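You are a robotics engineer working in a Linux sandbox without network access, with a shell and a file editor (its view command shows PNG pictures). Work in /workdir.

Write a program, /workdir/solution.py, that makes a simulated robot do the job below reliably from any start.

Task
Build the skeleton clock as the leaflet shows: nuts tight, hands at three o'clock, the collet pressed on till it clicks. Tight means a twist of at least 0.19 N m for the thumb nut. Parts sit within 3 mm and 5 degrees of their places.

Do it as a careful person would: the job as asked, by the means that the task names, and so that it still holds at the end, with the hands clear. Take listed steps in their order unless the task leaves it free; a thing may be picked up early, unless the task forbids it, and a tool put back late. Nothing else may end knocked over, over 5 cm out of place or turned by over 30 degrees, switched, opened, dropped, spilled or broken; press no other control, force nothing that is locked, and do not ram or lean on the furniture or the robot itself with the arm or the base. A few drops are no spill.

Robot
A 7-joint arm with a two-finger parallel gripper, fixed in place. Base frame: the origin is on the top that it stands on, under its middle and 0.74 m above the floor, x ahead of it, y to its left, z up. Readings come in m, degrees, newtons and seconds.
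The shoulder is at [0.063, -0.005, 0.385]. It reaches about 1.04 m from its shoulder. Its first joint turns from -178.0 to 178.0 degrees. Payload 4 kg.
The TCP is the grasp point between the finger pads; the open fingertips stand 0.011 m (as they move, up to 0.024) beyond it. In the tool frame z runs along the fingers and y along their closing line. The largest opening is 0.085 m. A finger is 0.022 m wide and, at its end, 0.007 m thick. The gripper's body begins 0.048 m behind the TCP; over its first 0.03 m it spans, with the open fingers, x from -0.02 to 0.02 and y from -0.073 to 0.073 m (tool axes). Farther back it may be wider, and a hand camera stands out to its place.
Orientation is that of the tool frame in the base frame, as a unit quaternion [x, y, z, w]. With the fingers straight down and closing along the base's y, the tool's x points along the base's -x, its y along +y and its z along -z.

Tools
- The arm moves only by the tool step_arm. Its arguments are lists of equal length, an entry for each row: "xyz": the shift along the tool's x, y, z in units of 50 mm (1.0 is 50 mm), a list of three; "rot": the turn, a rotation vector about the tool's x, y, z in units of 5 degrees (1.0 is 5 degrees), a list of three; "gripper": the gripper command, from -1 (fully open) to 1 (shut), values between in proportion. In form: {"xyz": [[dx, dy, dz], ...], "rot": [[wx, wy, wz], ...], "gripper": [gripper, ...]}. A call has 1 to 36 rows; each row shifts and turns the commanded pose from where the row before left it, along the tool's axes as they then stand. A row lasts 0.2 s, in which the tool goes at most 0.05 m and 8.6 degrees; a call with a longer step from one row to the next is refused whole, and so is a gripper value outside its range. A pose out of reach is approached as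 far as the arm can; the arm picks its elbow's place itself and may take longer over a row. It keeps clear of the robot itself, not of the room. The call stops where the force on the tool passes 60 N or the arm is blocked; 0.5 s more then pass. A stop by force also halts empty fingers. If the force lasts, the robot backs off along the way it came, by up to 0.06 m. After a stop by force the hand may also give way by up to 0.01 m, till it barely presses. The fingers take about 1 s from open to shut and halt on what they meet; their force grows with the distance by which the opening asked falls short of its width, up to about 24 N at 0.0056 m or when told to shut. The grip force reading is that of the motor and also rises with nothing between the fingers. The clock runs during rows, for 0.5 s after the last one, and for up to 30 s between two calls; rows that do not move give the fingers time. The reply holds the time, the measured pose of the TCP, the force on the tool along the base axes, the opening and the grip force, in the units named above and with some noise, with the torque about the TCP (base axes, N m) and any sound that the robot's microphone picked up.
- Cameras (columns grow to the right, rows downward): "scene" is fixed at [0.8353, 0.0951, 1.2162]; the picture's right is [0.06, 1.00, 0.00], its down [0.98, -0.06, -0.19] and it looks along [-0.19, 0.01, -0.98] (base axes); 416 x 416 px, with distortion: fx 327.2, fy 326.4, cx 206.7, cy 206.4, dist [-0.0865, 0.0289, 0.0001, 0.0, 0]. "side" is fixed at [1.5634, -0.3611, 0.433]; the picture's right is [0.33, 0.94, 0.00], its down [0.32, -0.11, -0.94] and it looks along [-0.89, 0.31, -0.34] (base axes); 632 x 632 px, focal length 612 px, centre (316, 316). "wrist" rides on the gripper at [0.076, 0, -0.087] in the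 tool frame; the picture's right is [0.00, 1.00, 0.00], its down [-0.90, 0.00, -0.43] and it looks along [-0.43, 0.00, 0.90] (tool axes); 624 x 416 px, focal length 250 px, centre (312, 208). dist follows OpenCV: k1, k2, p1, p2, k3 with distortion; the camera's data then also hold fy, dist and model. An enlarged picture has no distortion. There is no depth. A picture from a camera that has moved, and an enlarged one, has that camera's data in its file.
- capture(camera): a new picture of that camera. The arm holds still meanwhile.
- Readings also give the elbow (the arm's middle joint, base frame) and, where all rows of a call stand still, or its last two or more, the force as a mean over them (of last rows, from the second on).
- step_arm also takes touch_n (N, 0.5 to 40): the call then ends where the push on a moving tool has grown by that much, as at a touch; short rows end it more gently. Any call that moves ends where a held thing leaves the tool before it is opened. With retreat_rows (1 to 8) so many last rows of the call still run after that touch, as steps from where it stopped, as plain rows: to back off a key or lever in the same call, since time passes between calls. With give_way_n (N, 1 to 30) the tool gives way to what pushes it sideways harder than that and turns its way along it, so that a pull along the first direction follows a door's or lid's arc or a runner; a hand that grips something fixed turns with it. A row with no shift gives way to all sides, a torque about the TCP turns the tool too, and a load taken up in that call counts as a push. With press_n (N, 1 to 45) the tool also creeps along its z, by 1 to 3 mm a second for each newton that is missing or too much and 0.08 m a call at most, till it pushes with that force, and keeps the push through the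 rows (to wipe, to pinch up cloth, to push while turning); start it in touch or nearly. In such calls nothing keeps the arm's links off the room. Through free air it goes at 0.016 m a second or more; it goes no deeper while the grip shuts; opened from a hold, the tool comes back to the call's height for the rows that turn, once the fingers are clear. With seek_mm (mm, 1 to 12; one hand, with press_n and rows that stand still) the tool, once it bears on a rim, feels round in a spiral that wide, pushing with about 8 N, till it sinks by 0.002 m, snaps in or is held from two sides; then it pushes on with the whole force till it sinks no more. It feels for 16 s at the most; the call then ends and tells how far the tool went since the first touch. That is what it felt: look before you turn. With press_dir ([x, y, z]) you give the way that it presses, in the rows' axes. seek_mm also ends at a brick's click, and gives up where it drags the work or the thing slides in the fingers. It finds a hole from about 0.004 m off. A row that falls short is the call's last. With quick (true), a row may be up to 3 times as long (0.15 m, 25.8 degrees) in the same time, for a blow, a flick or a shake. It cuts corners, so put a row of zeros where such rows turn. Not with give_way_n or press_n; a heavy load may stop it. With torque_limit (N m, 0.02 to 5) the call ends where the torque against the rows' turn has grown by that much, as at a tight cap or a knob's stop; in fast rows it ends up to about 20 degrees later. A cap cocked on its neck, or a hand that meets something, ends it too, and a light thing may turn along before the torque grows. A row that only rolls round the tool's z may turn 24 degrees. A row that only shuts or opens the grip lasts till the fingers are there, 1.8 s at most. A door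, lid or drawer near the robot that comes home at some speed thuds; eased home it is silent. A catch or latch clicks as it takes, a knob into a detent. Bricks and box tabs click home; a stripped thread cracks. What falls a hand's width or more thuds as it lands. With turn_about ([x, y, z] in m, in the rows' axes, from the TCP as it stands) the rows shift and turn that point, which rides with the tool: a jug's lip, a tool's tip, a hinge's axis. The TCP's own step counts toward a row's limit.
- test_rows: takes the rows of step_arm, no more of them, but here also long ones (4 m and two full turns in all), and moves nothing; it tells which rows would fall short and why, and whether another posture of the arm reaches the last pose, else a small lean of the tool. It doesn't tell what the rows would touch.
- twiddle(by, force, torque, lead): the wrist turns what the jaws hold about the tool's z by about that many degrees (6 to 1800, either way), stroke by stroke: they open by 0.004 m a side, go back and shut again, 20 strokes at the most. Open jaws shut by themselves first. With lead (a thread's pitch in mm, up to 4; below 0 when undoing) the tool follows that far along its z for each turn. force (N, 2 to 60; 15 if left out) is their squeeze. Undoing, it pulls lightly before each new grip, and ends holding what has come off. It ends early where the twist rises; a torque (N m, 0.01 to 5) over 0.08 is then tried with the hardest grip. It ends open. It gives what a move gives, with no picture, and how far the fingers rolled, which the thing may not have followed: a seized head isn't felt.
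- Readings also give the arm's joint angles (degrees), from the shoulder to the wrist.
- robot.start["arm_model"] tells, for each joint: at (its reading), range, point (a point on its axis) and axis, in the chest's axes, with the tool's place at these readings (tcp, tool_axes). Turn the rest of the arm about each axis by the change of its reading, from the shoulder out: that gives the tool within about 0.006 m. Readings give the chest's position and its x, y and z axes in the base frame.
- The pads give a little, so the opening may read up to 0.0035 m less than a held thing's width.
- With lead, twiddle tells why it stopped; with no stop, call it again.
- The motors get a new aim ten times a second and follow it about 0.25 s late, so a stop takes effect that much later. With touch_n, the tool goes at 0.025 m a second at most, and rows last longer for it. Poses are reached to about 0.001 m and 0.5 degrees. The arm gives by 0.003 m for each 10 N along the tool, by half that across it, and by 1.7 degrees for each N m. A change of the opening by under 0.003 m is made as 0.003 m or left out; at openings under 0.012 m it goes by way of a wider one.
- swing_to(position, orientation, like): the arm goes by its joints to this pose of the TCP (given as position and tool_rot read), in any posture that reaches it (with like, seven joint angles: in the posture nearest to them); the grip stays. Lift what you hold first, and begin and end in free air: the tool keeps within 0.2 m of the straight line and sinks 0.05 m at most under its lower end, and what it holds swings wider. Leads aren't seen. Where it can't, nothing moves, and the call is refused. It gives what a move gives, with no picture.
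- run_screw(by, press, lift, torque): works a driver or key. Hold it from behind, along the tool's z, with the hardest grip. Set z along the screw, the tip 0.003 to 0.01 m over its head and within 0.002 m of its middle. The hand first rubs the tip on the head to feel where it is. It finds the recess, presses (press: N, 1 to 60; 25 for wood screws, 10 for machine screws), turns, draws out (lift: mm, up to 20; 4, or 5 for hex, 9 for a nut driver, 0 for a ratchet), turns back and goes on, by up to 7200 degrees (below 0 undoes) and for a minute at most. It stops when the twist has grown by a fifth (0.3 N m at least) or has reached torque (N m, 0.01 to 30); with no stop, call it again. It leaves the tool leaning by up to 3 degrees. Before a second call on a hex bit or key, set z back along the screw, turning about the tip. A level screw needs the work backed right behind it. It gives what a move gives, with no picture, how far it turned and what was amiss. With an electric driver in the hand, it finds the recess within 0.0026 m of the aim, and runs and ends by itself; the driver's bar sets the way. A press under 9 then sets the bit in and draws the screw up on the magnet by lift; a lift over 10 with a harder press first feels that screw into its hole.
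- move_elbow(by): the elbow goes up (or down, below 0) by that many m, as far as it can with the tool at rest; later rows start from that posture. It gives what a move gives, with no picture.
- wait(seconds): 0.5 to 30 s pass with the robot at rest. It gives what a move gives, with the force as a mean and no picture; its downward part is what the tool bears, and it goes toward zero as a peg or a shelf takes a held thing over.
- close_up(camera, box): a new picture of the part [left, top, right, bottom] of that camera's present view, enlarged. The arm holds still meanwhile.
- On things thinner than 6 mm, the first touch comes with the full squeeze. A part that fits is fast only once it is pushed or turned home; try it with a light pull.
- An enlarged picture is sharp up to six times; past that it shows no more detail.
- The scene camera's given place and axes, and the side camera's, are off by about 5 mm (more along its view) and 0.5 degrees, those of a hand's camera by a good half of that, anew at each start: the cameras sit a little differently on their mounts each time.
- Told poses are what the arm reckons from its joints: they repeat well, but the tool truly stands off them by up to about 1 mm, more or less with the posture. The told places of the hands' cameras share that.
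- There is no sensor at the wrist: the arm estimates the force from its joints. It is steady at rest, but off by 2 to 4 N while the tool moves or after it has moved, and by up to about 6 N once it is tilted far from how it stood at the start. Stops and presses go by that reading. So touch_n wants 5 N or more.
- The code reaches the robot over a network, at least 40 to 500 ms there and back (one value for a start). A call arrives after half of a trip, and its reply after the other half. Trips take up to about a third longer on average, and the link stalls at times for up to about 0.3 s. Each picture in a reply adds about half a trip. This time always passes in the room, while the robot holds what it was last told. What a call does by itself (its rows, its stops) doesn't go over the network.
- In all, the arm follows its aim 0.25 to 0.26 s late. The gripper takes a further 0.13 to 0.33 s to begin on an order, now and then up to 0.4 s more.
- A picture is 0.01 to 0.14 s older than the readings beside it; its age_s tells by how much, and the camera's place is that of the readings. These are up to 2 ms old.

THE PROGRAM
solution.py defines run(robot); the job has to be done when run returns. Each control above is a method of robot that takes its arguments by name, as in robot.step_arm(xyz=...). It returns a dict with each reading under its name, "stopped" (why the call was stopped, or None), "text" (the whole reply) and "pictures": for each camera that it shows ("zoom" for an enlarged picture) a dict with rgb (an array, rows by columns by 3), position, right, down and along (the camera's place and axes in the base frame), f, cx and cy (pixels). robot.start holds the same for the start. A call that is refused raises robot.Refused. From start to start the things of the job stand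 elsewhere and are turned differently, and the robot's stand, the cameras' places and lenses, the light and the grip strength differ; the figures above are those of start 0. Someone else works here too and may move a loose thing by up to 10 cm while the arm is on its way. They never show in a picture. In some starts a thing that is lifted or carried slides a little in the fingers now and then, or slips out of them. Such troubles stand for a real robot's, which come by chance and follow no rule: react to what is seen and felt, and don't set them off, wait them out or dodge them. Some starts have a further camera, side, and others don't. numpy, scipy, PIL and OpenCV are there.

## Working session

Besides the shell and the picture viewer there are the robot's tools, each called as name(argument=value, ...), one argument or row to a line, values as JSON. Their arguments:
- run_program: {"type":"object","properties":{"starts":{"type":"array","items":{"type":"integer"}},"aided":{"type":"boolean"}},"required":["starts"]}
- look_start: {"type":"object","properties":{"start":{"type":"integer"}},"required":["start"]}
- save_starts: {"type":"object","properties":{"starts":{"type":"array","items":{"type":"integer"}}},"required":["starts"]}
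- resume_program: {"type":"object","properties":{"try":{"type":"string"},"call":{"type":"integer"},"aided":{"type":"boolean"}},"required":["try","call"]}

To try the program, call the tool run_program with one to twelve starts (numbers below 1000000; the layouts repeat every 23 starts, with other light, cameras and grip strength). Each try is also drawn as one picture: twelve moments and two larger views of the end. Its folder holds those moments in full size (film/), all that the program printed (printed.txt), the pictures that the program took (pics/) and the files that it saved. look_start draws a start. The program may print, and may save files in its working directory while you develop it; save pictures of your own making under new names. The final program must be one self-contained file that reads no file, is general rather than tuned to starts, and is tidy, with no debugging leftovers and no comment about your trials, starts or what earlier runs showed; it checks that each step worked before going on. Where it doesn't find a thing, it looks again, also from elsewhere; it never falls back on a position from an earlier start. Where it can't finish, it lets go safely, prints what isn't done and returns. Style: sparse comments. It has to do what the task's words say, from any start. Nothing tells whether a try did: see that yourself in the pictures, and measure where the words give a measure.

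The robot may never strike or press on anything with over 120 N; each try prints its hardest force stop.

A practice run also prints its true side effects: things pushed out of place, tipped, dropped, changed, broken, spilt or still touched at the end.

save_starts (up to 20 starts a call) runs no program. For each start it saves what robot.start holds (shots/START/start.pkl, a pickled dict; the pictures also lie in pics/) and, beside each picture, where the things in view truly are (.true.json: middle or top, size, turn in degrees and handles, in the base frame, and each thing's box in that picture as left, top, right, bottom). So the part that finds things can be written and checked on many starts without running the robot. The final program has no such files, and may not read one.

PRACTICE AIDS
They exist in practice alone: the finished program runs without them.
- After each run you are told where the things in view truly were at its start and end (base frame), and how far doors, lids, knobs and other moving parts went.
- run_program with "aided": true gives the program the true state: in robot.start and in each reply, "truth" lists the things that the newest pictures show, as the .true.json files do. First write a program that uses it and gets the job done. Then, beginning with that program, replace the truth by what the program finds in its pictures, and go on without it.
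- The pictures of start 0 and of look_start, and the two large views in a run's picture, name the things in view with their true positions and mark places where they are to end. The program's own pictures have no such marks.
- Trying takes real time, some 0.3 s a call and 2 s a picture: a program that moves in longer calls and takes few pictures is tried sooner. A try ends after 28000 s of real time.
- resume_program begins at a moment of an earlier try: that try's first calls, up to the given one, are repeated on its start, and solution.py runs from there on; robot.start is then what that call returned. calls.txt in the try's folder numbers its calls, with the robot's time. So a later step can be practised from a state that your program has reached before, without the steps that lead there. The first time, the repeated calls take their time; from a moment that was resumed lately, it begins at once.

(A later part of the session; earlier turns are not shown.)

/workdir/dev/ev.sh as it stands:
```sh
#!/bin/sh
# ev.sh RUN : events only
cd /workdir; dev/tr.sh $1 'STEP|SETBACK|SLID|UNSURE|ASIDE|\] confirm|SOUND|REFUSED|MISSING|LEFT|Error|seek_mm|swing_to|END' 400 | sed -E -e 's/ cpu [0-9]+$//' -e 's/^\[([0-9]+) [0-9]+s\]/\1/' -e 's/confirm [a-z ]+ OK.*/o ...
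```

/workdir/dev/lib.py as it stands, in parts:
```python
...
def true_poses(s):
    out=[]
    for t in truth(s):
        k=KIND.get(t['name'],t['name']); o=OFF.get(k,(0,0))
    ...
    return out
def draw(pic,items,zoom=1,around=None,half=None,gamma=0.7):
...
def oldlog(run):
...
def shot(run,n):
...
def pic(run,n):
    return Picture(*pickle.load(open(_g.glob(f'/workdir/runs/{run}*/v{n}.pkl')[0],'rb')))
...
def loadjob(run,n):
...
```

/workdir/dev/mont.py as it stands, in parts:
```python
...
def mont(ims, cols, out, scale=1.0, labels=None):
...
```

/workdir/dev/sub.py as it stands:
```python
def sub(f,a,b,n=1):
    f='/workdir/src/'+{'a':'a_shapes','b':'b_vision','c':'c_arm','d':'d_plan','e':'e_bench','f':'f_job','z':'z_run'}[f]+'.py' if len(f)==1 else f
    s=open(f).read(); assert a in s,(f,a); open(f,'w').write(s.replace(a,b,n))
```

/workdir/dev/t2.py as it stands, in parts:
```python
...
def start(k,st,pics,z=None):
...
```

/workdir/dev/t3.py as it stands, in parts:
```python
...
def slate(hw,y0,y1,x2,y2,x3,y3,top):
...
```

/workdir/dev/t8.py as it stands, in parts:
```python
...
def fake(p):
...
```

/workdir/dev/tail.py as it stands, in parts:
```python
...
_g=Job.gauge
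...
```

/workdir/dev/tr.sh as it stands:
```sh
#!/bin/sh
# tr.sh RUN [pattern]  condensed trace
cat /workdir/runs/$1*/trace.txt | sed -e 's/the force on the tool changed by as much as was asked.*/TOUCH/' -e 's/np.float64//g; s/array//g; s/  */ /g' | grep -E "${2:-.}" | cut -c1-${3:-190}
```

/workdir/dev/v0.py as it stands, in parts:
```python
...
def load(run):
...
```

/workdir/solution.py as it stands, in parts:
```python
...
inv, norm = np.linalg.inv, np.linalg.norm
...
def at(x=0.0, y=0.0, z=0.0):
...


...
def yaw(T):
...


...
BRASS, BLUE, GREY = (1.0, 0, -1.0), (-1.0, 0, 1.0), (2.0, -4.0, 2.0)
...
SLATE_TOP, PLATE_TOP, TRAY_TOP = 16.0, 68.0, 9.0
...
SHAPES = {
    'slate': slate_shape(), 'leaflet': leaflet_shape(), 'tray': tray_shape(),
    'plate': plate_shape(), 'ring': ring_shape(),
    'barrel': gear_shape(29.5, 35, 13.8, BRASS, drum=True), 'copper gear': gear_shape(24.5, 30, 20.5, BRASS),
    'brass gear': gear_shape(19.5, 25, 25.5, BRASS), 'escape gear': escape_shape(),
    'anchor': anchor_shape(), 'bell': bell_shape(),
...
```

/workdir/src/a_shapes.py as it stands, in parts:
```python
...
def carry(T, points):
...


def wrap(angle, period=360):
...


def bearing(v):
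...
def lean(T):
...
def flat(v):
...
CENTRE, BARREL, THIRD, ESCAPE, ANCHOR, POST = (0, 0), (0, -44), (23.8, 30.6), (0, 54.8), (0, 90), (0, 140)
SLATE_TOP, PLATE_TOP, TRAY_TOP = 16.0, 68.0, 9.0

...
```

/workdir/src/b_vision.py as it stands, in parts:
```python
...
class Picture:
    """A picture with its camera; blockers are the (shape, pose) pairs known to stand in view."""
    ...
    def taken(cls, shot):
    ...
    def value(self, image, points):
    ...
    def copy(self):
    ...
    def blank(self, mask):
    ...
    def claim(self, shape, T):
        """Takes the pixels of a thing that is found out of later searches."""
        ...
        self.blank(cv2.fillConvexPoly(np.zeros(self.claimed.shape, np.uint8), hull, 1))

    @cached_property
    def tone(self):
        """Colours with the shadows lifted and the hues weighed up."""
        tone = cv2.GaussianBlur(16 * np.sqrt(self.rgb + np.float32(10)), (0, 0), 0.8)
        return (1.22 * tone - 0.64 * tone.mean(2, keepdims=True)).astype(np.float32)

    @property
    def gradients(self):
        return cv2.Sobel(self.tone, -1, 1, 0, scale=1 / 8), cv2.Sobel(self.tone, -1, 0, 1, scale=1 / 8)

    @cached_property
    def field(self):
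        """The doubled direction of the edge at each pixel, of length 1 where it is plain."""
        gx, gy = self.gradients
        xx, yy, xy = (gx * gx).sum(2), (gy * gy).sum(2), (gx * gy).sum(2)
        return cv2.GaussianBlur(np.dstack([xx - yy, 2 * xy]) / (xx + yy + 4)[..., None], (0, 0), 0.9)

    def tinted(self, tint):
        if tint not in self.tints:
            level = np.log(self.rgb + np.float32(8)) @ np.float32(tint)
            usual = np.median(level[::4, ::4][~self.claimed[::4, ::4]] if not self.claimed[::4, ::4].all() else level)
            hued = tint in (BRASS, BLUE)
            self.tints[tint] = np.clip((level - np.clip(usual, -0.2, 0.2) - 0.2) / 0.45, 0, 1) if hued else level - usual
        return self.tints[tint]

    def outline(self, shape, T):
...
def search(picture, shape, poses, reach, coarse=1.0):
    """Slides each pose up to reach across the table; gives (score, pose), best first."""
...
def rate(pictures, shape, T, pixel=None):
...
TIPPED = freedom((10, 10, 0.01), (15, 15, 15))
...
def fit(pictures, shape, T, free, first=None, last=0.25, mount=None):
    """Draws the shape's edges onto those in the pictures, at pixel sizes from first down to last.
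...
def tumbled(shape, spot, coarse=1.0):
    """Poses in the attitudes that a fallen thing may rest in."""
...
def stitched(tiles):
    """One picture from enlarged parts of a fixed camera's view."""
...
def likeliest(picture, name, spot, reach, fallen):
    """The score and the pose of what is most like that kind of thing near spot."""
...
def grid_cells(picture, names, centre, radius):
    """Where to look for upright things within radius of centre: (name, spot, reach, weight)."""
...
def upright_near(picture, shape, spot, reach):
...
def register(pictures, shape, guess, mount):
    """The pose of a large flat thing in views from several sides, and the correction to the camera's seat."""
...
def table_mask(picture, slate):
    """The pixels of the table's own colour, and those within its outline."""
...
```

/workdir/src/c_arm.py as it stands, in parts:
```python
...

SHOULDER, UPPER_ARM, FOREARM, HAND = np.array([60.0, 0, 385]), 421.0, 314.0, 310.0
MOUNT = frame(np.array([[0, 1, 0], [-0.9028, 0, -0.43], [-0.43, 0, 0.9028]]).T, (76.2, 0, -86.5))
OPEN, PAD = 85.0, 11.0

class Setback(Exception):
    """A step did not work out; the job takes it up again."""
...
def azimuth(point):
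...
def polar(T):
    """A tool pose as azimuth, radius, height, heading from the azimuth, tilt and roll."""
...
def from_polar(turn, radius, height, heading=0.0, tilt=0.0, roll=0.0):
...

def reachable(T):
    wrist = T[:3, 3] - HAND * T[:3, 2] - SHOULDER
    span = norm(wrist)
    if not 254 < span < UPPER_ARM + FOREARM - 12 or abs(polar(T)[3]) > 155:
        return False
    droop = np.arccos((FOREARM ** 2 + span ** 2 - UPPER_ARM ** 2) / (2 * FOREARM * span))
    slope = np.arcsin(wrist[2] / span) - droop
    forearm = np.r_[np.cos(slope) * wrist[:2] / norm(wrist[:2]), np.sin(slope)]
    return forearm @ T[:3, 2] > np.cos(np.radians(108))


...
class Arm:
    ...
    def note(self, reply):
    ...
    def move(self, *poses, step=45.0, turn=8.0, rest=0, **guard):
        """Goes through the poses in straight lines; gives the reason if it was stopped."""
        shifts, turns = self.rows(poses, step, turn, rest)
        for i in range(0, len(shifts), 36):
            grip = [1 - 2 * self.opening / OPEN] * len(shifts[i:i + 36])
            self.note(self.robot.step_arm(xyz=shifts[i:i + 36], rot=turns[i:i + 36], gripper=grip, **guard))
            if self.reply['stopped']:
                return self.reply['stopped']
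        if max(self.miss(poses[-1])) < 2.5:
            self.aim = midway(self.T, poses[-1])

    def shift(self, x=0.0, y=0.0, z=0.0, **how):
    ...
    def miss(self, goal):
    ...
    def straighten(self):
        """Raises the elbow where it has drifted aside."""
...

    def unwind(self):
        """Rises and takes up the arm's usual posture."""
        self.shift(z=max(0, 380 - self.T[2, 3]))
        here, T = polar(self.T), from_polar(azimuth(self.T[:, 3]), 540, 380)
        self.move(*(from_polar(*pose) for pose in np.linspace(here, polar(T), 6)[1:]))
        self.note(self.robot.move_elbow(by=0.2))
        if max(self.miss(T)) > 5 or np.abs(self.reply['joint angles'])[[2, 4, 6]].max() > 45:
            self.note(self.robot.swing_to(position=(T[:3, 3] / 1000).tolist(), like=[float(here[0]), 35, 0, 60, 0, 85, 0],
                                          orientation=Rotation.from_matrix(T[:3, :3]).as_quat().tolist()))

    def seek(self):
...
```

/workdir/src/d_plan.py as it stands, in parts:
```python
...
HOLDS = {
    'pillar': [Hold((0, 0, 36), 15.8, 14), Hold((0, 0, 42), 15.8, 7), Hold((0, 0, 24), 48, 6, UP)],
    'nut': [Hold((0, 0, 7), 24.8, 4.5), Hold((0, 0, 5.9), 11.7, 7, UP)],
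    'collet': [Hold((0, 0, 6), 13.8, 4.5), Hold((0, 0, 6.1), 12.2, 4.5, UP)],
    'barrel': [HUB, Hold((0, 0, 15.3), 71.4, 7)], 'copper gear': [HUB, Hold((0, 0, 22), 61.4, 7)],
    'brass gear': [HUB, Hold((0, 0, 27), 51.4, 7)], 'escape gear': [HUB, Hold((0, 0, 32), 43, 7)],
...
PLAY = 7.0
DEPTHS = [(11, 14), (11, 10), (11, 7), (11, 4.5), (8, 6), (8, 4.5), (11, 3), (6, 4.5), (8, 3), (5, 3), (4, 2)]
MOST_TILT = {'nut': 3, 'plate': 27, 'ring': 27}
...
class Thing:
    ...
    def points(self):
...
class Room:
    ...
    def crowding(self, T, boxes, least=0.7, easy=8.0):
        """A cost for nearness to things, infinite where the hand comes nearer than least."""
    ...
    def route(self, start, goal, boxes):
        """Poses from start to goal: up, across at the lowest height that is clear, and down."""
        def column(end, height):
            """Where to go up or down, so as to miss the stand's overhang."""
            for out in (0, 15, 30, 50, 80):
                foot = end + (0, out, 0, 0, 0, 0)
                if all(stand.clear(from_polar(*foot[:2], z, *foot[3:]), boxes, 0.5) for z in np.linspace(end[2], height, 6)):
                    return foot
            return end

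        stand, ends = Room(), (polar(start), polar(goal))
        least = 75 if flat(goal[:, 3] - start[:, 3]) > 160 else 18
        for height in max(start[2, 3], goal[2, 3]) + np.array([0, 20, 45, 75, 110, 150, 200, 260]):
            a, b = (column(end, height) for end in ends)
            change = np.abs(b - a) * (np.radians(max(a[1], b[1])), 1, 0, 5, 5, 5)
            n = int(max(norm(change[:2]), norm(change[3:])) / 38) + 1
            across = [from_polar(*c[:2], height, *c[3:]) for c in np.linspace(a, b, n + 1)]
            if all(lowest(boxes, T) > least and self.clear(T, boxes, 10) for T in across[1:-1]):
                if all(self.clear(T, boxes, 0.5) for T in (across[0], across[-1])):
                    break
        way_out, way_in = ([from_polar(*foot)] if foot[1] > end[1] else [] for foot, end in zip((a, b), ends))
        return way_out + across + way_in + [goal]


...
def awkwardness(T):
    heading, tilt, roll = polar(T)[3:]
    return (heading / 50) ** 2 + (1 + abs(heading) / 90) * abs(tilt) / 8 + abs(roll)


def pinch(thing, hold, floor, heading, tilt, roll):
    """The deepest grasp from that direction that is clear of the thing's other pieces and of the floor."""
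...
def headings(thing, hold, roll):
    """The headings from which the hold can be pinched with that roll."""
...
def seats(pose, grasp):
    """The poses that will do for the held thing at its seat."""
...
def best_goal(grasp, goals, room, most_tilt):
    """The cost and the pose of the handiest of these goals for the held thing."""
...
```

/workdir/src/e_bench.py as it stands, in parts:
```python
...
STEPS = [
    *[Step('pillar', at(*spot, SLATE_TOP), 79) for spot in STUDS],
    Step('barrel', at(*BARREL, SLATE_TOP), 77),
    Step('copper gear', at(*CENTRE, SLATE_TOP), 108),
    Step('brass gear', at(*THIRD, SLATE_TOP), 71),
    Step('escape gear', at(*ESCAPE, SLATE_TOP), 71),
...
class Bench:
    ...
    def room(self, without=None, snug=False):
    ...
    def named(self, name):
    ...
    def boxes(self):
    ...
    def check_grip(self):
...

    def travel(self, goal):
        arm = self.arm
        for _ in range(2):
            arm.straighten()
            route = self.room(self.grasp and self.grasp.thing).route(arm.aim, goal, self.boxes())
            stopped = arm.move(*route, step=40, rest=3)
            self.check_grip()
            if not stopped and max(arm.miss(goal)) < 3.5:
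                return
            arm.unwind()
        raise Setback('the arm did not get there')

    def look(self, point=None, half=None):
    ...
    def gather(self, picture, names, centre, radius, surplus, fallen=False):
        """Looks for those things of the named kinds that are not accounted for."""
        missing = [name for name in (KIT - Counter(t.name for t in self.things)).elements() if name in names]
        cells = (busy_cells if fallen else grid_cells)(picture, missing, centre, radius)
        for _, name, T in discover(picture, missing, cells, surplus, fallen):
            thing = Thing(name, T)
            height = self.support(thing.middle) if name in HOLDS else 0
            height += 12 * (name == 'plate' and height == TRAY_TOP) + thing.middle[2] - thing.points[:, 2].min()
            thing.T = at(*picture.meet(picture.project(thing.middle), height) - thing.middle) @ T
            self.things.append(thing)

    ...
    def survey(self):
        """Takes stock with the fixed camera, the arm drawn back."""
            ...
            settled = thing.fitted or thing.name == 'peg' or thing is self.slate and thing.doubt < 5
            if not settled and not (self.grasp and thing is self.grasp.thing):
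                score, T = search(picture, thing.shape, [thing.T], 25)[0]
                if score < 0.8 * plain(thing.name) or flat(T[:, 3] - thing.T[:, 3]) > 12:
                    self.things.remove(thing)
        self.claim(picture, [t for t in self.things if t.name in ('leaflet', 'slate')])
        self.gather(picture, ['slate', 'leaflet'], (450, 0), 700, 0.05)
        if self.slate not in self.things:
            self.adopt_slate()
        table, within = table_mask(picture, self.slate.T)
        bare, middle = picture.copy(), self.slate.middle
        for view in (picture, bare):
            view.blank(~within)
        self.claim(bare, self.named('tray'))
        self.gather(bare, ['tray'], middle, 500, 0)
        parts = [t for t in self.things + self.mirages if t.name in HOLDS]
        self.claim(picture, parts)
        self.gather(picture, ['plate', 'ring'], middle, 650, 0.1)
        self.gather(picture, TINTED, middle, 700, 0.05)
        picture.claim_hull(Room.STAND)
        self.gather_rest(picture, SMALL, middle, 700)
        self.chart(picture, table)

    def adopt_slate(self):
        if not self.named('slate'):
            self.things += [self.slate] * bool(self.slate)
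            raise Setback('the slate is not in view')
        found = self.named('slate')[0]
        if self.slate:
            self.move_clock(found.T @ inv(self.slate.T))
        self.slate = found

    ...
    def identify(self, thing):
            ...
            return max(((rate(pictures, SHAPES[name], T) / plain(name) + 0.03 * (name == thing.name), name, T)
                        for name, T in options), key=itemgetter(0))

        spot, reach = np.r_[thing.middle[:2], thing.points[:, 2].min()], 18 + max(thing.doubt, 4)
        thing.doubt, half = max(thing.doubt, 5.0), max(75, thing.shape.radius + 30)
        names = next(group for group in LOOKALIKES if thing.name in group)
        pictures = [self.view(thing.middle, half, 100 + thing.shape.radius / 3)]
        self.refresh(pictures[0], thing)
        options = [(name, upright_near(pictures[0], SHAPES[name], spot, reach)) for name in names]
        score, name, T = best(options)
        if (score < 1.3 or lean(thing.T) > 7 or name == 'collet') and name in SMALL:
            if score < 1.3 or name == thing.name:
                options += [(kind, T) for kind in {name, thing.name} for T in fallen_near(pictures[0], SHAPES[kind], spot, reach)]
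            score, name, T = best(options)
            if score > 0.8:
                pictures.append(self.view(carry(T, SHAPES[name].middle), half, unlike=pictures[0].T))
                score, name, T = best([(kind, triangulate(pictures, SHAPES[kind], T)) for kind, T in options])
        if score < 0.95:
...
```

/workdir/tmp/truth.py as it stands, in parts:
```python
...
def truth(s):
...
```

```bash
cd /workdir; cat > tmp/e.py <<'E'
exec(open('dev/sub.py').read())
sub('c','''SHOULDER, UPPER_ARM, FOREARM, HAND = np.array([60.0, 0, 385]), 421.0, 314.0, 310.0
''','''SHOULDER, UPPER_ARM, FOREARM, HAND = np.array([60.0, 0, 385]), 421.0, 314.0, 310.0
FOLDED, STRETCHED = 254.0, 723.0
''')
sub('c','''def reachable(T):
    wrist = T[:3, 3] - HAND * T[:3, 2] - SHOULDER
    span = norm(wrist)
    if not 254 < span < UPPER_ARM + FOREARM - 12 or abs(polar(T)[3]) > 155:
        return False''','''def wrist_of(T):
    return T[:3, 3] - HAND * T[:3, 2] - SHOULDER


def within_reach(T):
    """The pose, lowered or pushed outward as far as the arm's span demands."""
    wrist = wrist_of(T)
    sink = min(0, np.sqrt(max(STRETCHED ** 2 - flat(wrist) ** 2, 0)) - wrist[2])
    push = max(0, np.sqrt(max(FOLDED ** 2 - wrist[2] ** 2, 0)) / flat(wrist) - 1)
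    return at(*push * wrist[:2], sink) @ T


def reachable(T):
    wrist = wrist_of(T)
    span = norm(wrist)
    if not FOLDED < span < STRETCHED or abs(bearing(wrist)) > 85 or abs(polar(T)[3]) > 155:
        return False''')
sub('c','''    def unwind(self):
        """Rises and takes up the arm's usual posture."""
        self.shift(z=max(0, 380 - self.T[2, 3]))
        here, T = polar(self.T), from_polar(azimuth(self.T[:, 3]), 540, 380)
        self.move(*(from_polar(*pose) for pose in np.linspace(here, polar(T), 6)[1:]))
        self.note(self.robot.move_elbow(by=0.2))
        if max(self.miss(T)) > 5 or np.abs(self.reply['joint angles'])[[2, 4, 6]].max() > 45:
            self.note(self.robot.swing_to(position=(T[:3, 3] / 1000).tolist(), like=[float(here[0]), 35, 0, 60, 0, 85, 0],
                                          orientation=Rotation.from_matrix(T[:3, :3]).as_quat().tolist()))
''','''    @property
    def flipped(self):
        return abs(self.reply['joint angles'][4]) > 100

    def unwind(self, T):
        """Takes up the arm's usual posture at a pose in free air."""
        self.note(self.robot.move_elbow(by=0.2))
        if max(self.miss(T)) > 5 or np.abs(self.reply['joint angles'])[[2, 4, 6]].max() > 45:
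            usual = [float(azimuth(T[:, 3])), 35, 0, 60, 0, 85, 0]
            self.note(self.robot.swing_to(position=(T[:3, 3] / 1000).tolist(), like=usual,
                                          orientation=Rotation.from_matrix(T[:3, :3]).as_quat().tolist()))
''')
sub('d','''            across = [from_polar(*c[:2], height, *c[3:]) for c in np.linspace(a, b, n + 1)]''','''            across = [within_reach(from_polar(*c[:2], height, *c[3:])) for c in np.linspace(a, b, n + 1)]''')
sub('d','''    return (heading / 50) ** 2 + (1 + abs(heading) / 90) * abs(tilt) / 8 + abs(roll)''','''    crouch = max(0, 400 - norm(wrist_of(T))) * max(0, tilt) / 1500
    return (heading / 50) ** 2 + (1 + abs(heading) / 90) * abs(tilt) / 8 + abs(roll) + crouch''')
sub('e','''    def travel(self, goal):
        arm = self.arm
        for _ in range(2):
            arm.straighten()
            route = self.room(self.grasp and self.grasp.thing).route(arm.aim, goal, self.boxes())
            stopped = arm.move(*route, step=40, rest=3)
            self.check_grip()
            if not stopped and max(arm.miss(goal)) < 3.5:
                return
            arm.unwind()
        raise Setback('the arm did not get there')
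''','''    def head_for(self, goal):
        arm = self.arm
        arm.straighten()
        route = self.room(self.grasp and self.grasp.thing).route(arm.aim, goal, self.boxes())
        stopped = arm.move(*route, step=40, rest=3)
        self.check_grip()
        return not stopped and max(arm.miss(goal)) < 3.5

    def travel(self, goal):
        if self.arm.flipped or not self.head_for(goal):
            aloft = from_polar(np.clip(azimuth(self.arm.T[:, 3]), -50, 50), 540, 380)
            self.head_for(aloft)
            if self.arm.T[2, 3] > 300:
                self.arm.unwind(aloft)
            if not self.head_for(goal):
                raise Setback('the arm did not get there')
''')
E
python3 tmp/e.py; f(){ dev/tr.sh 025_start$1 . 260 | awk -F'[][ ]' "\$2>=$2 && \$2<=$3" | grep -vE ' fit |look p|clock_stays|gauged' | sed -E -e 's/F \[[^]]*\]//' -e 's/step_arm //' -e "s/\{'out of reach, approached as far as the arm can':/OOR/" | cut -c1-170; }; f 25 215 224; ls runs/025_start25/state_2*; cat > tmp/a.py <<'E'
exec(open('/workdir/dev/lib.py').read())
import re
n=max(int(re.findall(r'state_(\d+)',f)[0]) for f in _g.glob('runs/025_start25/state_*'))
j=loadjob('025_start25',n); th=j.named('plate')[0]; print(th.T[:3,3],yaw(th.T),lean(th.T),'slate',j.slate.T[:3,3],yaw(j.slate.T)); print([(k,T[:3,3],yaw(T),t) for k,T,t in true_poses(2) if k=='plate'])
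h=HOLDS['plate'][0]; print(flat(carry(th.T,h.point)-SHOULDER))
for tilt in (0,-10,-20,10):
  for roll in (0,-9,9):
    for hd in headings(th,h,roll):
        g=pinch(th,h,10,hd,tilt,roll)
        print(tilt,roll,int(wrap(hd-azimuth(th.middle))),g and (j.room(th).crowding(g.tool,g.boxes),best_goal(g,seats(j.slate.T@STEPS[9].seat,g),j.room(th),27)[0],polar(j.slate.T@STEPS[9].seat@inv(g.held))))
E
python3 tmp/a.py
```

```text
[215 472s] 6 [419.6 -62.7 111.4]  w 18.9 [ -1 38 13 123 -24 21 -23] 
[216 472s] confirm anchor OK [-0.2 -0.9 0.4] yaw 0.2 lean 0.2
[216 472s] STEP plate cpu 148
[217 475s] 12 [ 294.4 -277.1 138.4]  w 60.0 [-40 34 14 122 -18 26 5] 
[218 475s] identified 1s plate [ 221.1 -304.1 0. ] lean 0 0.60 1
[218 475s] SETBACK no way to take the plate
[218 475s] STEP plate cpu 151
[219 481s] 6 [ 285.7 -248.5 139.7]  w 60.0 [-38 32 13 128 -19 22 4] 
[220 481s] identified 1s plate [ 214.4 -308.4 -0. ] lean 0 0.66 1
[220 481s] SETBACK no way to take the plate
[220 481s] STEP plate cpu 153
[221 485s] 6 [ 280.9 -254. 139.5]  w 60.0 [-39 32 14 127 -19 23 4] 
[222 485s] identified 1s plate [ 214.8 -307.7 -0. ] lean 0 0.64 1
[222 485s] SETBACK no way to take the plate
[222 485s] STEP plate cpu 156
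[223 490s] 6 [ 281.8 -253.4 139.1]  w 60.0 [-38 32 14 127 -19 23 4] 
[224 490s] identified 1s plate [ 214.7 -307.9 -0. ] lean 0 0.64 1
[224 490s] SETBACK no way to take the plate
[224 490s] STEP plate cpu 158
runs/025_start25/state_216.pkl
runs/025_start25/state_218.pkl
runs/025_start25/state_220.pkl
runs/025_start25/state_222.pkl
runs/025_start25/state_224.pkl
runs/025_start25/state_226.pkl
[ 214.76 -307.84   -0.  ] 47.63624789447366 4.597711793052988e-06 slate [ 483.03 -126.96   -0.2 ] 44.03415502035352
[('plate', array([ 235.72, -311.35,   21.  ]), np.float64(48.00000000000001), 0)]
365.1805881196656
0 0 21 None
0 0 -158 None
0 -9 21 None
0 -9 -158 None
0 9 21 None
0 9 -158 None
-10 0 21 None
-10 0 -158 None
-10 -9 21 None
-10 -9 -158 None
-10 9 21 None
-10 9 -158 None
-20 0 21 None
-20 0 -158 None
-20 -9 21 None
-20 -9 -158 None
-20 9 21 None
-20 9 -158 None
10 0 21 None
10 0 -158 None
10 -9 21 None
10 -9 -158 None
10 9 21 None
10 9 -158 None
```

```bash
cd /workdir; dev/tr.sh 025_start25 discover 330 | head -8; cat > tmp/a.py <<'E'
exec(open('/workdir/dev/lib.py').read())
j=loadjob('025_start25',216); print([(t.T[:3,3],yaw(t.T)) for t in j.named('tray')]); print([t for t in truth(2) if 'tray' in t['name']])
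n=[int(f.split('/v')[-1][:-4]) for f in sorted(_g.glob('runs/025_start25/v*.pkl'),key=lambda f:int(f.split('/v')[-1][:-4]))][0]
p=pic('025_start25',n); p.T=j.drift@p.T
cv2.imwrite('tmp/m.png',draw(p,[(t.shape,t.T) for t in j.things if t.name in('tray','plate','slate','leaflet')],0.7)[:,:,::-1])
E
python3 tmp/a.py
```

```text
[10 7s] discover 10s leaflet:1.23 slate:0.91 
[10 7s] discover 3s tray:0.97 tray:0.61 
[10 7s] discover 16s ring:1.25 plate:1.02 
[10 7s] discover 22s minute hand:1.15 barrel:1.00 copper gear:1.01 hour hand:1.06 pillar:1.02 pillar:0.98 brass gear:0.97 anchor:0.95 nut:1.09 nut:1.08 pillar:0.96 pillar:0.94 nut:1.03 nut:1.01 collet:0.85 
[10 7s] discover 21s fallen escape gear:0.55@531,-11 bell:0.36/148@498,-2 
[(array([689.66, 112.33,   0.  ]), np.float64(44.95269712371367)), (array([ 392.21, -162.74,    0.  ]), np.float64(137.8115338106501))]
[]
```

View /workdir/tmp/m.png

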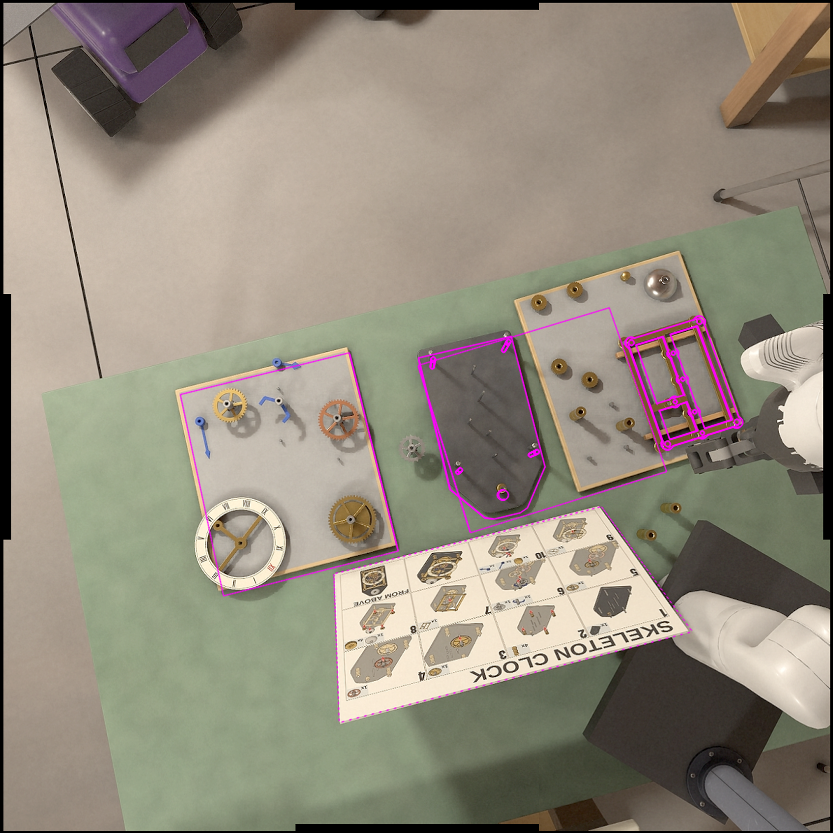

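```bash
cd /workdir; cat dev/t8.py; ls runs | head -60 | tr '\n' ' '; ls dev tmp | tr '\n' ' '
```

```text
exec(open('/workdir/dev/lib.py').read())
class FakeArm:
    def __init__(s,p): s.p=p; s.T=from_polar(0,240,450); s.aim=s.T; s.width=s.opening=60
    def overview(s): s.last=s.p.copy(); return s.last
_d=discover
def discover(picture,names,cells,surplus,fallen=False):
    t=time.time(); r=_d(picture,names,cells,surplus,fallen); print('  %.0fs'%(time.time()-t),'fallen' if fallen else '',' '.join(f'{n}:{sc:.2f}'+('/%d'%lean(T) if lean(T)>5 else '') for sc,n,T in r)); return r
def fake(p):
    j=Job.__new__(Job); j.arm=FakeArm(p); j.things,j.bumps,j.mirages=[],[],[]; j.slate=j.grasp=j.drift=j.spots=None; j.surveys=0; j.travel=lambda T:None; return j
if __name__=='__main__':
    ims=[]
    for s in (1,13,14,17):
        p=stitched(oldlog(f'009_start{s}')[1][1:10]) if s!=17 else stitched([shot('011',n) for n in range(5,14)])
        print(s); j=fake(p); j.arm.T=from_polar({1:30,13:0,14:-30,17:40}[s],240,450); j.survey(); 
        print('  missing',KIT-Counter(t.name for t in j.things), 'spots',len(j.spots))
        for k,T,tilt in true_poses(s):
            if k in HOLDS:
                m=carry(T,SHAPES[k].middle); d=min([flat(t.middle-m) for t in j.named(k)]+[999])
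                if d>22: print('  OFF',k,'%.0f'%d,'tilt',tilt)
        im=draw(p,[(t.shape,t.T) for t in j.things],0.62)
        im[cv2.resize(np.uint8(j.arm.last.claimed),im.shape[1::-1])>0]//=2
        for x in j.spots[j.spots[:,3]>40]: cv2.circle(im,tuple((p.project(x[:3])*0.62).astype(int)),1,(255,255,0))
        ims.append(im[:520]); pickle.dump([(t.name,t.T) for t in j.things]+[j.spots],open(f'/workdir/tmp/sv{s}.pkl','wb'))
    mont(ims,2,'/workdir/tmp/m.png',1,None)
003_start10 004_start10 005_start10 006_start0 007_start10 008_start1 008_start11 008_start13 008_start14 009_start1 009_start13 009_start14 010_start17 011_start17 012_start17 013_start17 014_start17 015_start17 016_start17 017_start17 018_start17 019_start17 019_start2 019_start4 020_start17 021_start17 022_start17 023_start0 024_start17 025_start23 025_start24 025_start25 025_start29 025_start33 025_start36 025_start38 025_start41 dev: base0.py build.sh ev.sh leaflets.pkl lib.py m1.py m2.py m3.py m4.py m5.py mont.py opt.json s1.py see.py sub.py t1.py t10.py t11.py t12.py t13.py t2.py t3.py t4.py t5.py t6.py t7.py t8.py t9.py tail.py tr.sh tune.py v0.py  tmp: __pycache__ a.png a.py all_scene0.png all_scene1.png all_side0.png all_side1.png b.png c006.pkl c007.pkl e.py e_job_old.py m.png m1.png o1.txt o2.txt s1.py state_247.pkl sv1.pkl sv13.pkl sv14.pkl sv17.pkl trace.txt truth.py x.py 
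```

```bash
cd /workdir; ls shots | sort -n | tr '\n' ' '; cat > dev/t14.py <<'E'
exec(open('/workdir/dev/t8.py').read().split("if __name__")[0])
discover=_d
def scene(s):
    d=pickle.load(open(f'/workdir/shots/{s}/start.pkl','rb')); sh=d['pictures']['scene']
    K=np.array([[sh['f'],0,sh['cx']-.5],[0,sh['fy'],sh['cy']-.5],[0,0,1]]); f=sh['f']*2; K2=np.array([[f,0,415.5],[0,f,415.5],[0,0,1]])
    m=cv2.initUndistortRectifyMap(K,np.array(sh['dist']),None,K2,(832,832),cv2.CV_32FC1); p=Picture.taken(sh)
    return Picture(cv2.remap(sh['rgb'],*m,cv2.INTER_CUBIC),f,(415.5,415.5),p.T)
def first(run): return pic(run,min(int(f.split('/v')[-1][:-4]) for f in _g.glob(f'/workdir/runs/{run}*/v*.pkl')))
REAL={s:partial(first,f'025_start{s}') for s in (23,24,25,29,33,36,38,41)}
REAL.update({2:partial(first,'019_start2'),4:partial(first,'019_start4'),0:partial(first,'023_start0'),17:lambda:stitched([shot('011',n) for n in range(5,14)])})
REAL.update({s:partial(lambda s:stitched(oldlog(f'009_start{s}')[1][1:10]),s) for s in (1,13,14)})
E
cat > tmp/a.py <<'E'
exec(open('/workdir/dev/t14.py').read())
for s,mk in REAL.items():
    p=mk(); j=fake(p); t=time.time(); j.gather(p,['slate','leaflet'],(450,0),700,0.05); sl=j.named('slate')[0]; tr=true_poses(s%23)
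    T0=[T for k,T,_ in tr if k=='slate'][0]; t1=time.time(); T=register([p],sl.shape,sl.T,None)[0]; t2=time.time()
    j.slate=sl; sl.T=T; table,within=table_mask(p,T); b=p.copy(); b.blank(~within); p.blank(~within)
    r1=discover(b,['tray']*2,grid_cells(b,['tray'],sl.middle,500),0); r2=discover(p,['tray']*2,grid_cells(p,['tray'],sl.middle,500),0)
    g=[(k,W) for k,W,_ in tr if k=='barrel'][0]; W=upright_near(mk(),SHAPES['barrel'],g[1][:3,3],40)
    print(s,'cam',(W-g[1])[:2,3].round(),'first',(sl.shape.middle*0+j.things[[t.name for t in j.things].index('slate')].T[:3,3]-T0[:3,3])[:2].round(),'%.0f %.0fs'%(t1-t,t2-t1),'|',[('%.2f'%sc,*carry(inv(T),W[:3,3])[:2].round().astype(int).tolist()) for sc,n,W in r1],[('%.2f'%sc,*carry(inv(T),W[:3,3])[:2].round().astype(int).tolist()) for sc,n,W in r2],flush=True)
E
python3 tmp/a.py
```

```text
0 1 2 3 4 5 6 7 8 9 10 11 12 13 14 15 16 17 18 19 20 21 22 23 24 25 26 27 28 29 30 31 32 33 34 35 36 37 38 39 23 cam [10.  0.] first [9. 1.] 8 2s | [('1.10', -271, -3), ('1.05', 279, 46)] [('1.10', -271, -3), ('1.04', 279, 46)]
24 cam [-15.   0.] first [-12.  -1.] 9 4s | [('1.05', -311, 53), ('1.03', 245, -18)] [('1.05', -311, 53), ('1.04', 245, -18)]
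25 cam [-3. -3.] first [-4. -2.] 6 3s | [('0.97', 316, 30), ('0.78', -242, 5)] [('0.98', 316, 30), ('0.80', -242, 5)]
29 cam [ 9. -4.] first [ 9. -2.] 8 3s | [('1.04', -241, 15), ('1.04', 315, 10)] [('1.06', -241, 15), ('1.04', 315, 10)]
33 cam [-6.  7.] first [-7.  6.] 7 2s | [('1.04', -304, 107), ('0.97', 261, 52)] [('1.04', -304, 107), ('0.97', 261, 52)]
36 cam [-3.  5.] first [-4.  6.] 6 2s | [('1.11', 278, 16), ('1.02', -275, 15)] [('1.11', 278, 16), ('1.02', -275, 15)]
38 cam [-14.  -2.] first [-15.  -0.] 7 2s | [('1.09', 277, 17), ('1.03', -276, 17)] [('1.09', 277, 17), ('1.03', -276, 17)]
41 cam [ 4. -2.] first [-2. -4.] 7 3s | [('1.13', -270, -82), ('1.05', 266, 50)] [('1.13', -270, -82), ('1.05', 266, 50)]Traceback (most recent call last):
  File "/workdir/tmp/a.py", line 3, in <module>
    p=mk(); j=fake(p); t=time.time(); j.gather(p,['slate','leaflet'],(450,0),700,0.05); sl=j.named('slate')[0]; tr=true_poses(s%23)
  File "<string>", line 8, in first
ValueError: min() iterable argument is empty
```

```bash
cd /workdir; cat > tmp/e.py <<'E'
exec(open('dev/sub.py').read())
sub('e','''            self.adopt_slate()
        table, within = table_mask(picture, self.slate.T)
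        bare, middle = picture.copy(), self.slate.middle
        for view in (picture, bare):
            view.blank(~within)
        self.claim(bare, self.named('tray'))''','''            self.adopt_slate(picture)
        table, within = table_mask(picture, self.slate.T)
        picture.blank(~within)
        bare, middle = picture.copy(), self.slate.middle
        bare.blank(picture.claimed)
        self.claim(bare, self.named('tray'))''')
sub('e','''    def adopt_slate(self):''','''    def adopt_slate(self, picture):''')
sub('e','''        found = self.named('slate')[0]
        if self.slate:''','''        found = self.named('slate')[0]
        found.T = register([picture], found.shape, found.T, None)[0]
        if self.slate:''')
sub('e','''        options = [(name, upright_near(pictures[0], SHAPES[name], spot, reach)) for name in names]
''','''        floors = {spot[2], 0, PLATE_REST} if thing.name == 'plate' else {spot[2]}
        options = [(name, upright_near(pictures[0], SHAPES[name], (*spot[:2], z), reach)) for name in names for z in floors]
''')
sub('e',"height += 12 * (name == 'plate' and height == TRAY_TOP) + thing.middle[2] - thing.points[:, 2].min()","""height = PLATE_REST if name == 'plate' and height == TRAY_TOP else height
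            height += thing.middle[2] - thing.points[:, 2].min()""")
sub('a',"SLATE_TOP, PLATE_TOP, TRAY_TOP = 16.0, 68.0, 9.0","SLATE_TOP, PLATE_TOP, TRAY_TOP, PLATE_REST = 16.0, 68.0, 9.0, 21.0")
sub('d',"(5, 3), (4, 2)]","(5, 3), (4, 2), (11, 0.5)]")
sub('dev/t14.py',"REAL.update({2:partial(first,'019_start2'),4:partial(first,'019_start4'),0:partial(first,'023_start0'),","REAL.update({0:partial(first,'023_start0'),")
E
python3 tmp/e.py; for s in 24 36 41; do dev/ev.sh 025_start$s 110; done; for s in 24 41; do dev/tr.sh 025_start$s discover 200 | grep fallen; done
```

```text
0 pillar;11 MISSING ['escape gear'] ok;pil pil 79 pillar;89 gauged pillar [ 4.2 0.1 13.3] [ 0.5 0.1 -0.4] 0.96 SLID  ok;bar cop bra 161 escape gear;171 MISSING ['escape gear'];181 MISSING ['escape gear']; else: Job.ATTEMPTS=_OPT.get('attempts',14);S[:]=STEPS[:_OPT.get('until')]; _run(robot); left = list(dropwhile(job.carry_out,S));TypeError: unsupported operand type(s) for *: 'NoneType' and 'int';182 END cpu 136 mem 358;
0 pillar;11 MISSING ['pillar'] ok;pil pil 79 pillar;83 ASIDE;pil 127 barrel;144 SOUND thud;144 !barrel slipped out;144 barrel; else: Job.ATTEMPTS=_OPT.get('attempts',14);S[:]=STEPS[:_OPT.get('until')]; _run(robot); left = list(dropwhile(job.carry_out,S));TypeError: unsupported operand type(s) for *: 'NoneType' and 'int';149 END cpu 112 mem 370;
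pil 44 pillar;48 !that is the collet;pil pil pil bar cop bra 162 escape gear;164 ASIDE;esc anc pla 247 bell;253 !views of the bell disagree;253 bell; else: Job.ATTEMPTS=_OPT.get('attempts',14);S[:]=STEPS[:_OPT.get('until')]; _run(robot); left = list(dropwhile(job.carry_out,S));TypeError: unsupported operand type(s) for *: 'NoneType' and 'int';256 END cpu 136 mem 368;
[11 9s] discover 24s fallen bell:0.70@333,-392 MISSING ['escape gear']
[171 302s] discover 17s fallen MISSING ['escape gear']
[181 328s] discover 17s fallen MISSING ['escape gear']
[10 7s] discover 24s fallen bell:0.68/165@215,-448 escape gear:0.45@966,188 
```

```bash
cd /workdir; cat > tmp/a.py <<'E'
exec(open('/workdir/dev/t14.py').read())
ims=[]
for s,P in ((24,(760-13,-76,20)),(25,(531,-11,20)),(25,(370,-470,20))):
    p=first(f'025_start{s}'); ims.append(draw(p,[],400,np.array(P),90))
ims.append(draw(pic('025_start24',171),[],400,np.array((747,-76,20)),90))
mont(ims,4,'tmp/m.png',1,None)
print([(k,T[:3,3],t) for k,T,t in true_poses(2) if k in('bell','escape gear')])
p=first('025_start24'); 
for n in ('escape gear','bell'): print(n,[ (sc,T[:3,3],lean(T)) for sc,T in [likeliest(p,n,(747,-76,7),24,True)]])
_b=busy_cells
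def busy_cells(*a):
    r=list(_b(*a)); print([(n[:3],np.round(s[:2]).astype(int).tolist(),round(float(w),2)) for n,s,_,w in r]); return r
for s in (24,25):
    p=first(f'025_start{s}'); j=fake(p); j.arm.T=from_polar({24:-40,25:-40}[s],240,450); j.survey(); print([(t.name,t.middle) for t in j.things if t.name in('bell','escape gear')])
E
python3 tmp/a.py
```

```text
[('escape gear', array([534.,  -9.,   0.]), 0), ('bell', array([ 329., -439.,    9.]), 0)]
escape gear [(np.float64(0.25363536713120993), array([729.3 , -73.47,   7.  ]), np.float64(1.2074182697257333e-06))]
bell [(np.float64(0.34503154158592225), array([728.82, -82.15,  32.14]), np.float64(119.9062385037991))]
[('bel', [1081, 231], 1.0), ('esc', [1081, 231], 1.0), ('bel', [338, -390], 0.8), ('esc', [338, -390], 0.8), ('bel', [588, 513], 0.8), ('esc', [588, 513], 0.8), ('bel', [49, -456], 0.74), ('esc', [49, -456], 0.74), ('bel', [747, -80], 0.7), ('esc', [747, -80], 0.7), ('bel', [731, -57], 0.65), ('esc', [731, -57], 0.65)]
[('bell', array([ 334.01, -392.11,   22.88]))]
[('bel', [333, -429], 1.0), ('esc', [333, -429], 1.0), ('bel', [529, -13], 0.96), ('esc', [529, -13], 0.96), ('bel', [392, 553], 0.95), ('esc', [392, 553], 0.95), ('bel', [-90, -221], 0.8), ('esc', [-90, -221], 0.8), ('bel', [482, 126], 0.58), ('esc', [482, 126], 0.58), ('bel', [90, 369], 0.54), ('esc', [90, 369], 0.54)]
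[('escape gear', array([531.33, -12.36,  23.5 ])), ('bell', array([501.39,   3.75,  15.  ]))]
```

View /workdir/tmp/m.png

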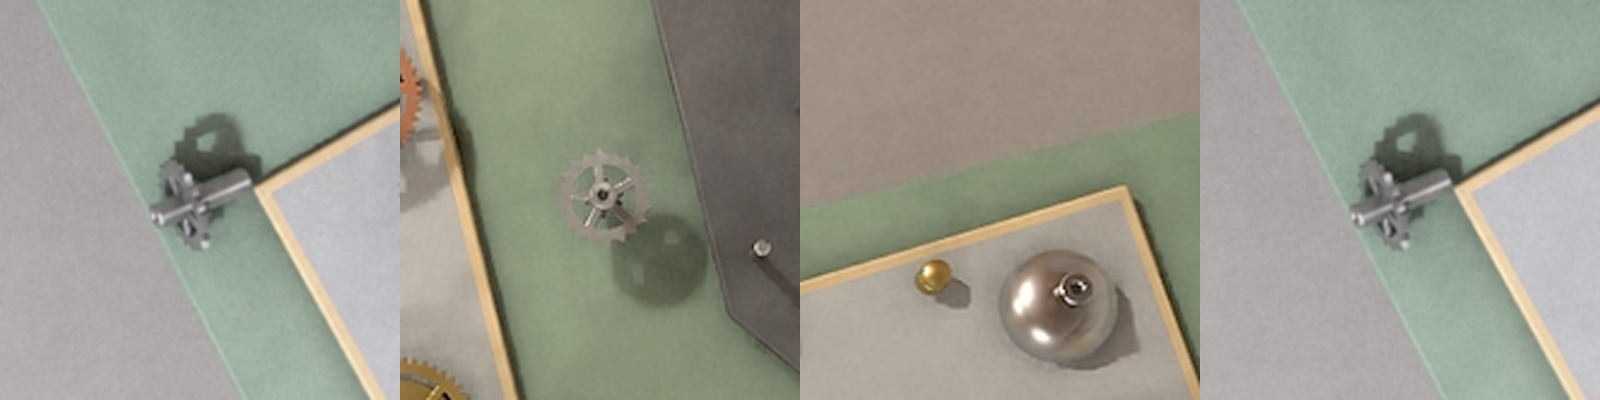

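```bash
cd /workdir; cat > tmp/e.py <<'E'
exec(open('dev/sub.py').read())
sub('b','''        return cv2.Sobel(self.tone, -1, 1, 0, scale=1 / 8), cv2.Sobel(self.tone, -1, 0, 1, scale=1 / 8)
''','''        """The slopes of the tone, but for those of shadows on the green table."""
        green = cv2.blur(np.log(self.rgb + np.float32(8)) @ np.float32(GREY), (2, 2)) < -0.45
        keep = 1 - cv2.erode(np.uint8(green), np.ones((5, 5), np.uint8))[..., None]
        return [keep * cv2.Sobel(self.tone, -1, dx, 1 - dx, scale=1 / 8) for dx in (1, 0)]
''')
E
python3 tmp/e.py; cat > tmp/a.py <<'E'
exec(open('/workdir/dev/t14.py').read())
for s,mk in REAL.items():
    p=mk(); tr=true_poses(s%23); g=[W for k,W,_ in tr if k=='barrel'][0]; d=(upright_near(p,SHAPES['barrel'],g[:3,3],40)-g)[:3,3]; out=[]
    for k,T,t in tr:
        if k in('bell','escape gear'):
            P=T[:3,3]+d; r=[likeliest(p,n,(*P[:2],7),24,True) for n in (k,{'bell':'escape gear','escape gear':'bell'}[k])]
            sc,W=r[0]
            if W is None: out.append(k+' none'); continue
            skin=carry(W,SHAPES[k].cloud[::9,:3]); v=p.value(p.tinted(BRASS),skin)
            out.append('%s %.2f (other %.2f) off %.0f lean %.0f/%.0f brass %.2f %.2f green %.2f'%(k[:4],sc,r[1][0],flat(carry(W,SHAPES[k].middle)-P),lean(W),t,v.mean(),(v>0.9).mean(),p.value(np.log(p.rgb+8.)@GREY<-0.45,skin).mean()))
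    print(s,' | '.join(sorted(out)),flush=True)
E
python3 tmp/a.py
```

```text
23 bell 0.74 (other 0.47) off 16 lean 157/0 brass 0.00 0.00 green 0.28 | esca 0.51 (other 0.41) off 3 lean 0/0 brass 0.00 0.00 green 0.02
24 bell 0.69 (other 0.33) off 2 lean 146/0 brass 0.00 0.00 green 0.00 | esca 0.20 (other 0.26) off 32 lean 90/67 brass 0.07 0.00 green 0.47
25 bell 0.73 (other 0.38) off 4 lean 0/0 brass 0.04 0.01 green 0.00 | esca 0.54 (other 0.28) off 0 lean 0/0 brass 0.00 0.00 green 0.13
29 bell 0.73 (other 0.35) off 12 lean 172/0 brass 0.00 0.00 green 0.00 | esca 0.55 (other 0.23) off 2 lean 0/0 brass 0.00 0.00 green 0.03
33 bell 0.69 (other 0.32) off 0 lean 0/0 brass 0.01 0.00 green 0.00 | esca 0.38 (other 0.47) off 1 lean 0/0 brass 0.00 0.00 green 0.05
36 bell 0.70 (other 0.40) off 11 lean 154/0 brass 0.00 0.00 green 0.33 | esca 0.46 (other 0.25) off 4 lean 0/0 brass 0.00 0.00 green 0.07
38 bell 0.59 (other 0.43) off 3 lean 120/0 brass 0.01 0.00 green 0.39 | esca 0.42 (other 0.27) off 1 lean 0/0 brass 0.01 0.01 green 0.03
41 bell 0.58 (other 0.40) off 10 lean 132/0 brass 0.00 0.00 green 0.39 | esca 0.43 (other 0.26) off 4 lean 0/0 brass 0.00 0.00 green 0.17Traceback (most recent call last):
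  File "/workdir/tmp/a.py", line 3, in <module>
    p=mk(); tr=true_poses(s%23); g=[W for k,W,_ in tr if k=='barrel'][0]; d=(upright_near(p,SHAPES['barrel'],g[:3,3],40)-g)[:3,3]; out=[]
  File "<string>", line 8, in first
ValueError: min() iterable argument is empty
```

```bash
cd /workdir; sed -i "s/REAL.update({0:partial(first,'023_start0'),/REAL.update({/" dev/t14.py; cat > tmp/a.py <<'E'
exec(open('/workdir/dev/t14.py').read())
p=first('025_start25'); j=fake(p); j.arm.T=from_polar(-40,240,450); j.arm.width=j.arm.opening=85; j.survey(); print([(t.name,t.middle) for t in j.things if t.name in('bell','escape gear')])
im=draw(p,[],0.5); im[cv2.resize(np.uint8(j.arm.last.claimed),im.shape[1::-1])>0]//=2
p=first('025_start24'); sh=SHAPES['escape gear']; P=np.array([747,-76,0.])
R=search(p,sh,tumbled(sh,P,1.8),26,1.4)
print([('%.2f'%s,int(lean(T)),int(bearing(T[:2,2]))) for s,T in R[:14]])
good=[(i,s,T) for i,(s,T) in enumerate(R) if 50<lean(T)<80 and abs(wrap(bearing(T[:2,2])+15))<40]; print([(i,'%.2f'%s,int(lean(T)),int(bearing(T[:2,2])),carry(T,sh.middle).round()) for i,s,T in good[:6]])
T=fit([p],sh,good[0][2],TIPPED,1.9,0.4); print(rate([p],sh,T))
mont([im,draw(p,[(sh,T)],400,P+(0,0,15),45),draw(p,[(sh,R[0][1])],400,P+(0,0,15),45)],3,'tmp/m.png',1,None)
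E
python3 tmp/a.py
```

```text
[('escape gear', array([531.33, -12.36,  23.5 ])), ('bell', array([ 324.99, -443.95,   22.88]))]
[('0.48', 90, 135), ('0.47', 90, -149), ('0.47', 90, 135), ('0.47', 90, 135), ('0.47', 90, 135), ('0.47', 90, 135), ('0.47', 90, -149), ('0.47', 90, -149), ('0.46', 90, -149), ('0.46', 90, -45), ('0.46', 90, -45), ('0.46', 90, -149), ('0.45', 90, -149), ('0.45', 90, -45)]
[(40, '0.38', 75, 15, array([720., -73.,  18.])), (43, '0.38', 75, 15, array([720., -73.,  18.])), (47, '0.37', 75, 15, array([720., -73.,  18.])), (48, '0.37', 75, 15, array([720., -73.,  18.])), (53, '0.36', 75, 15, array([720., -72.,  18.])), (64, '0.35', 75, 15, array([721., -71.,  18.]))]
0.32545241713523865
```

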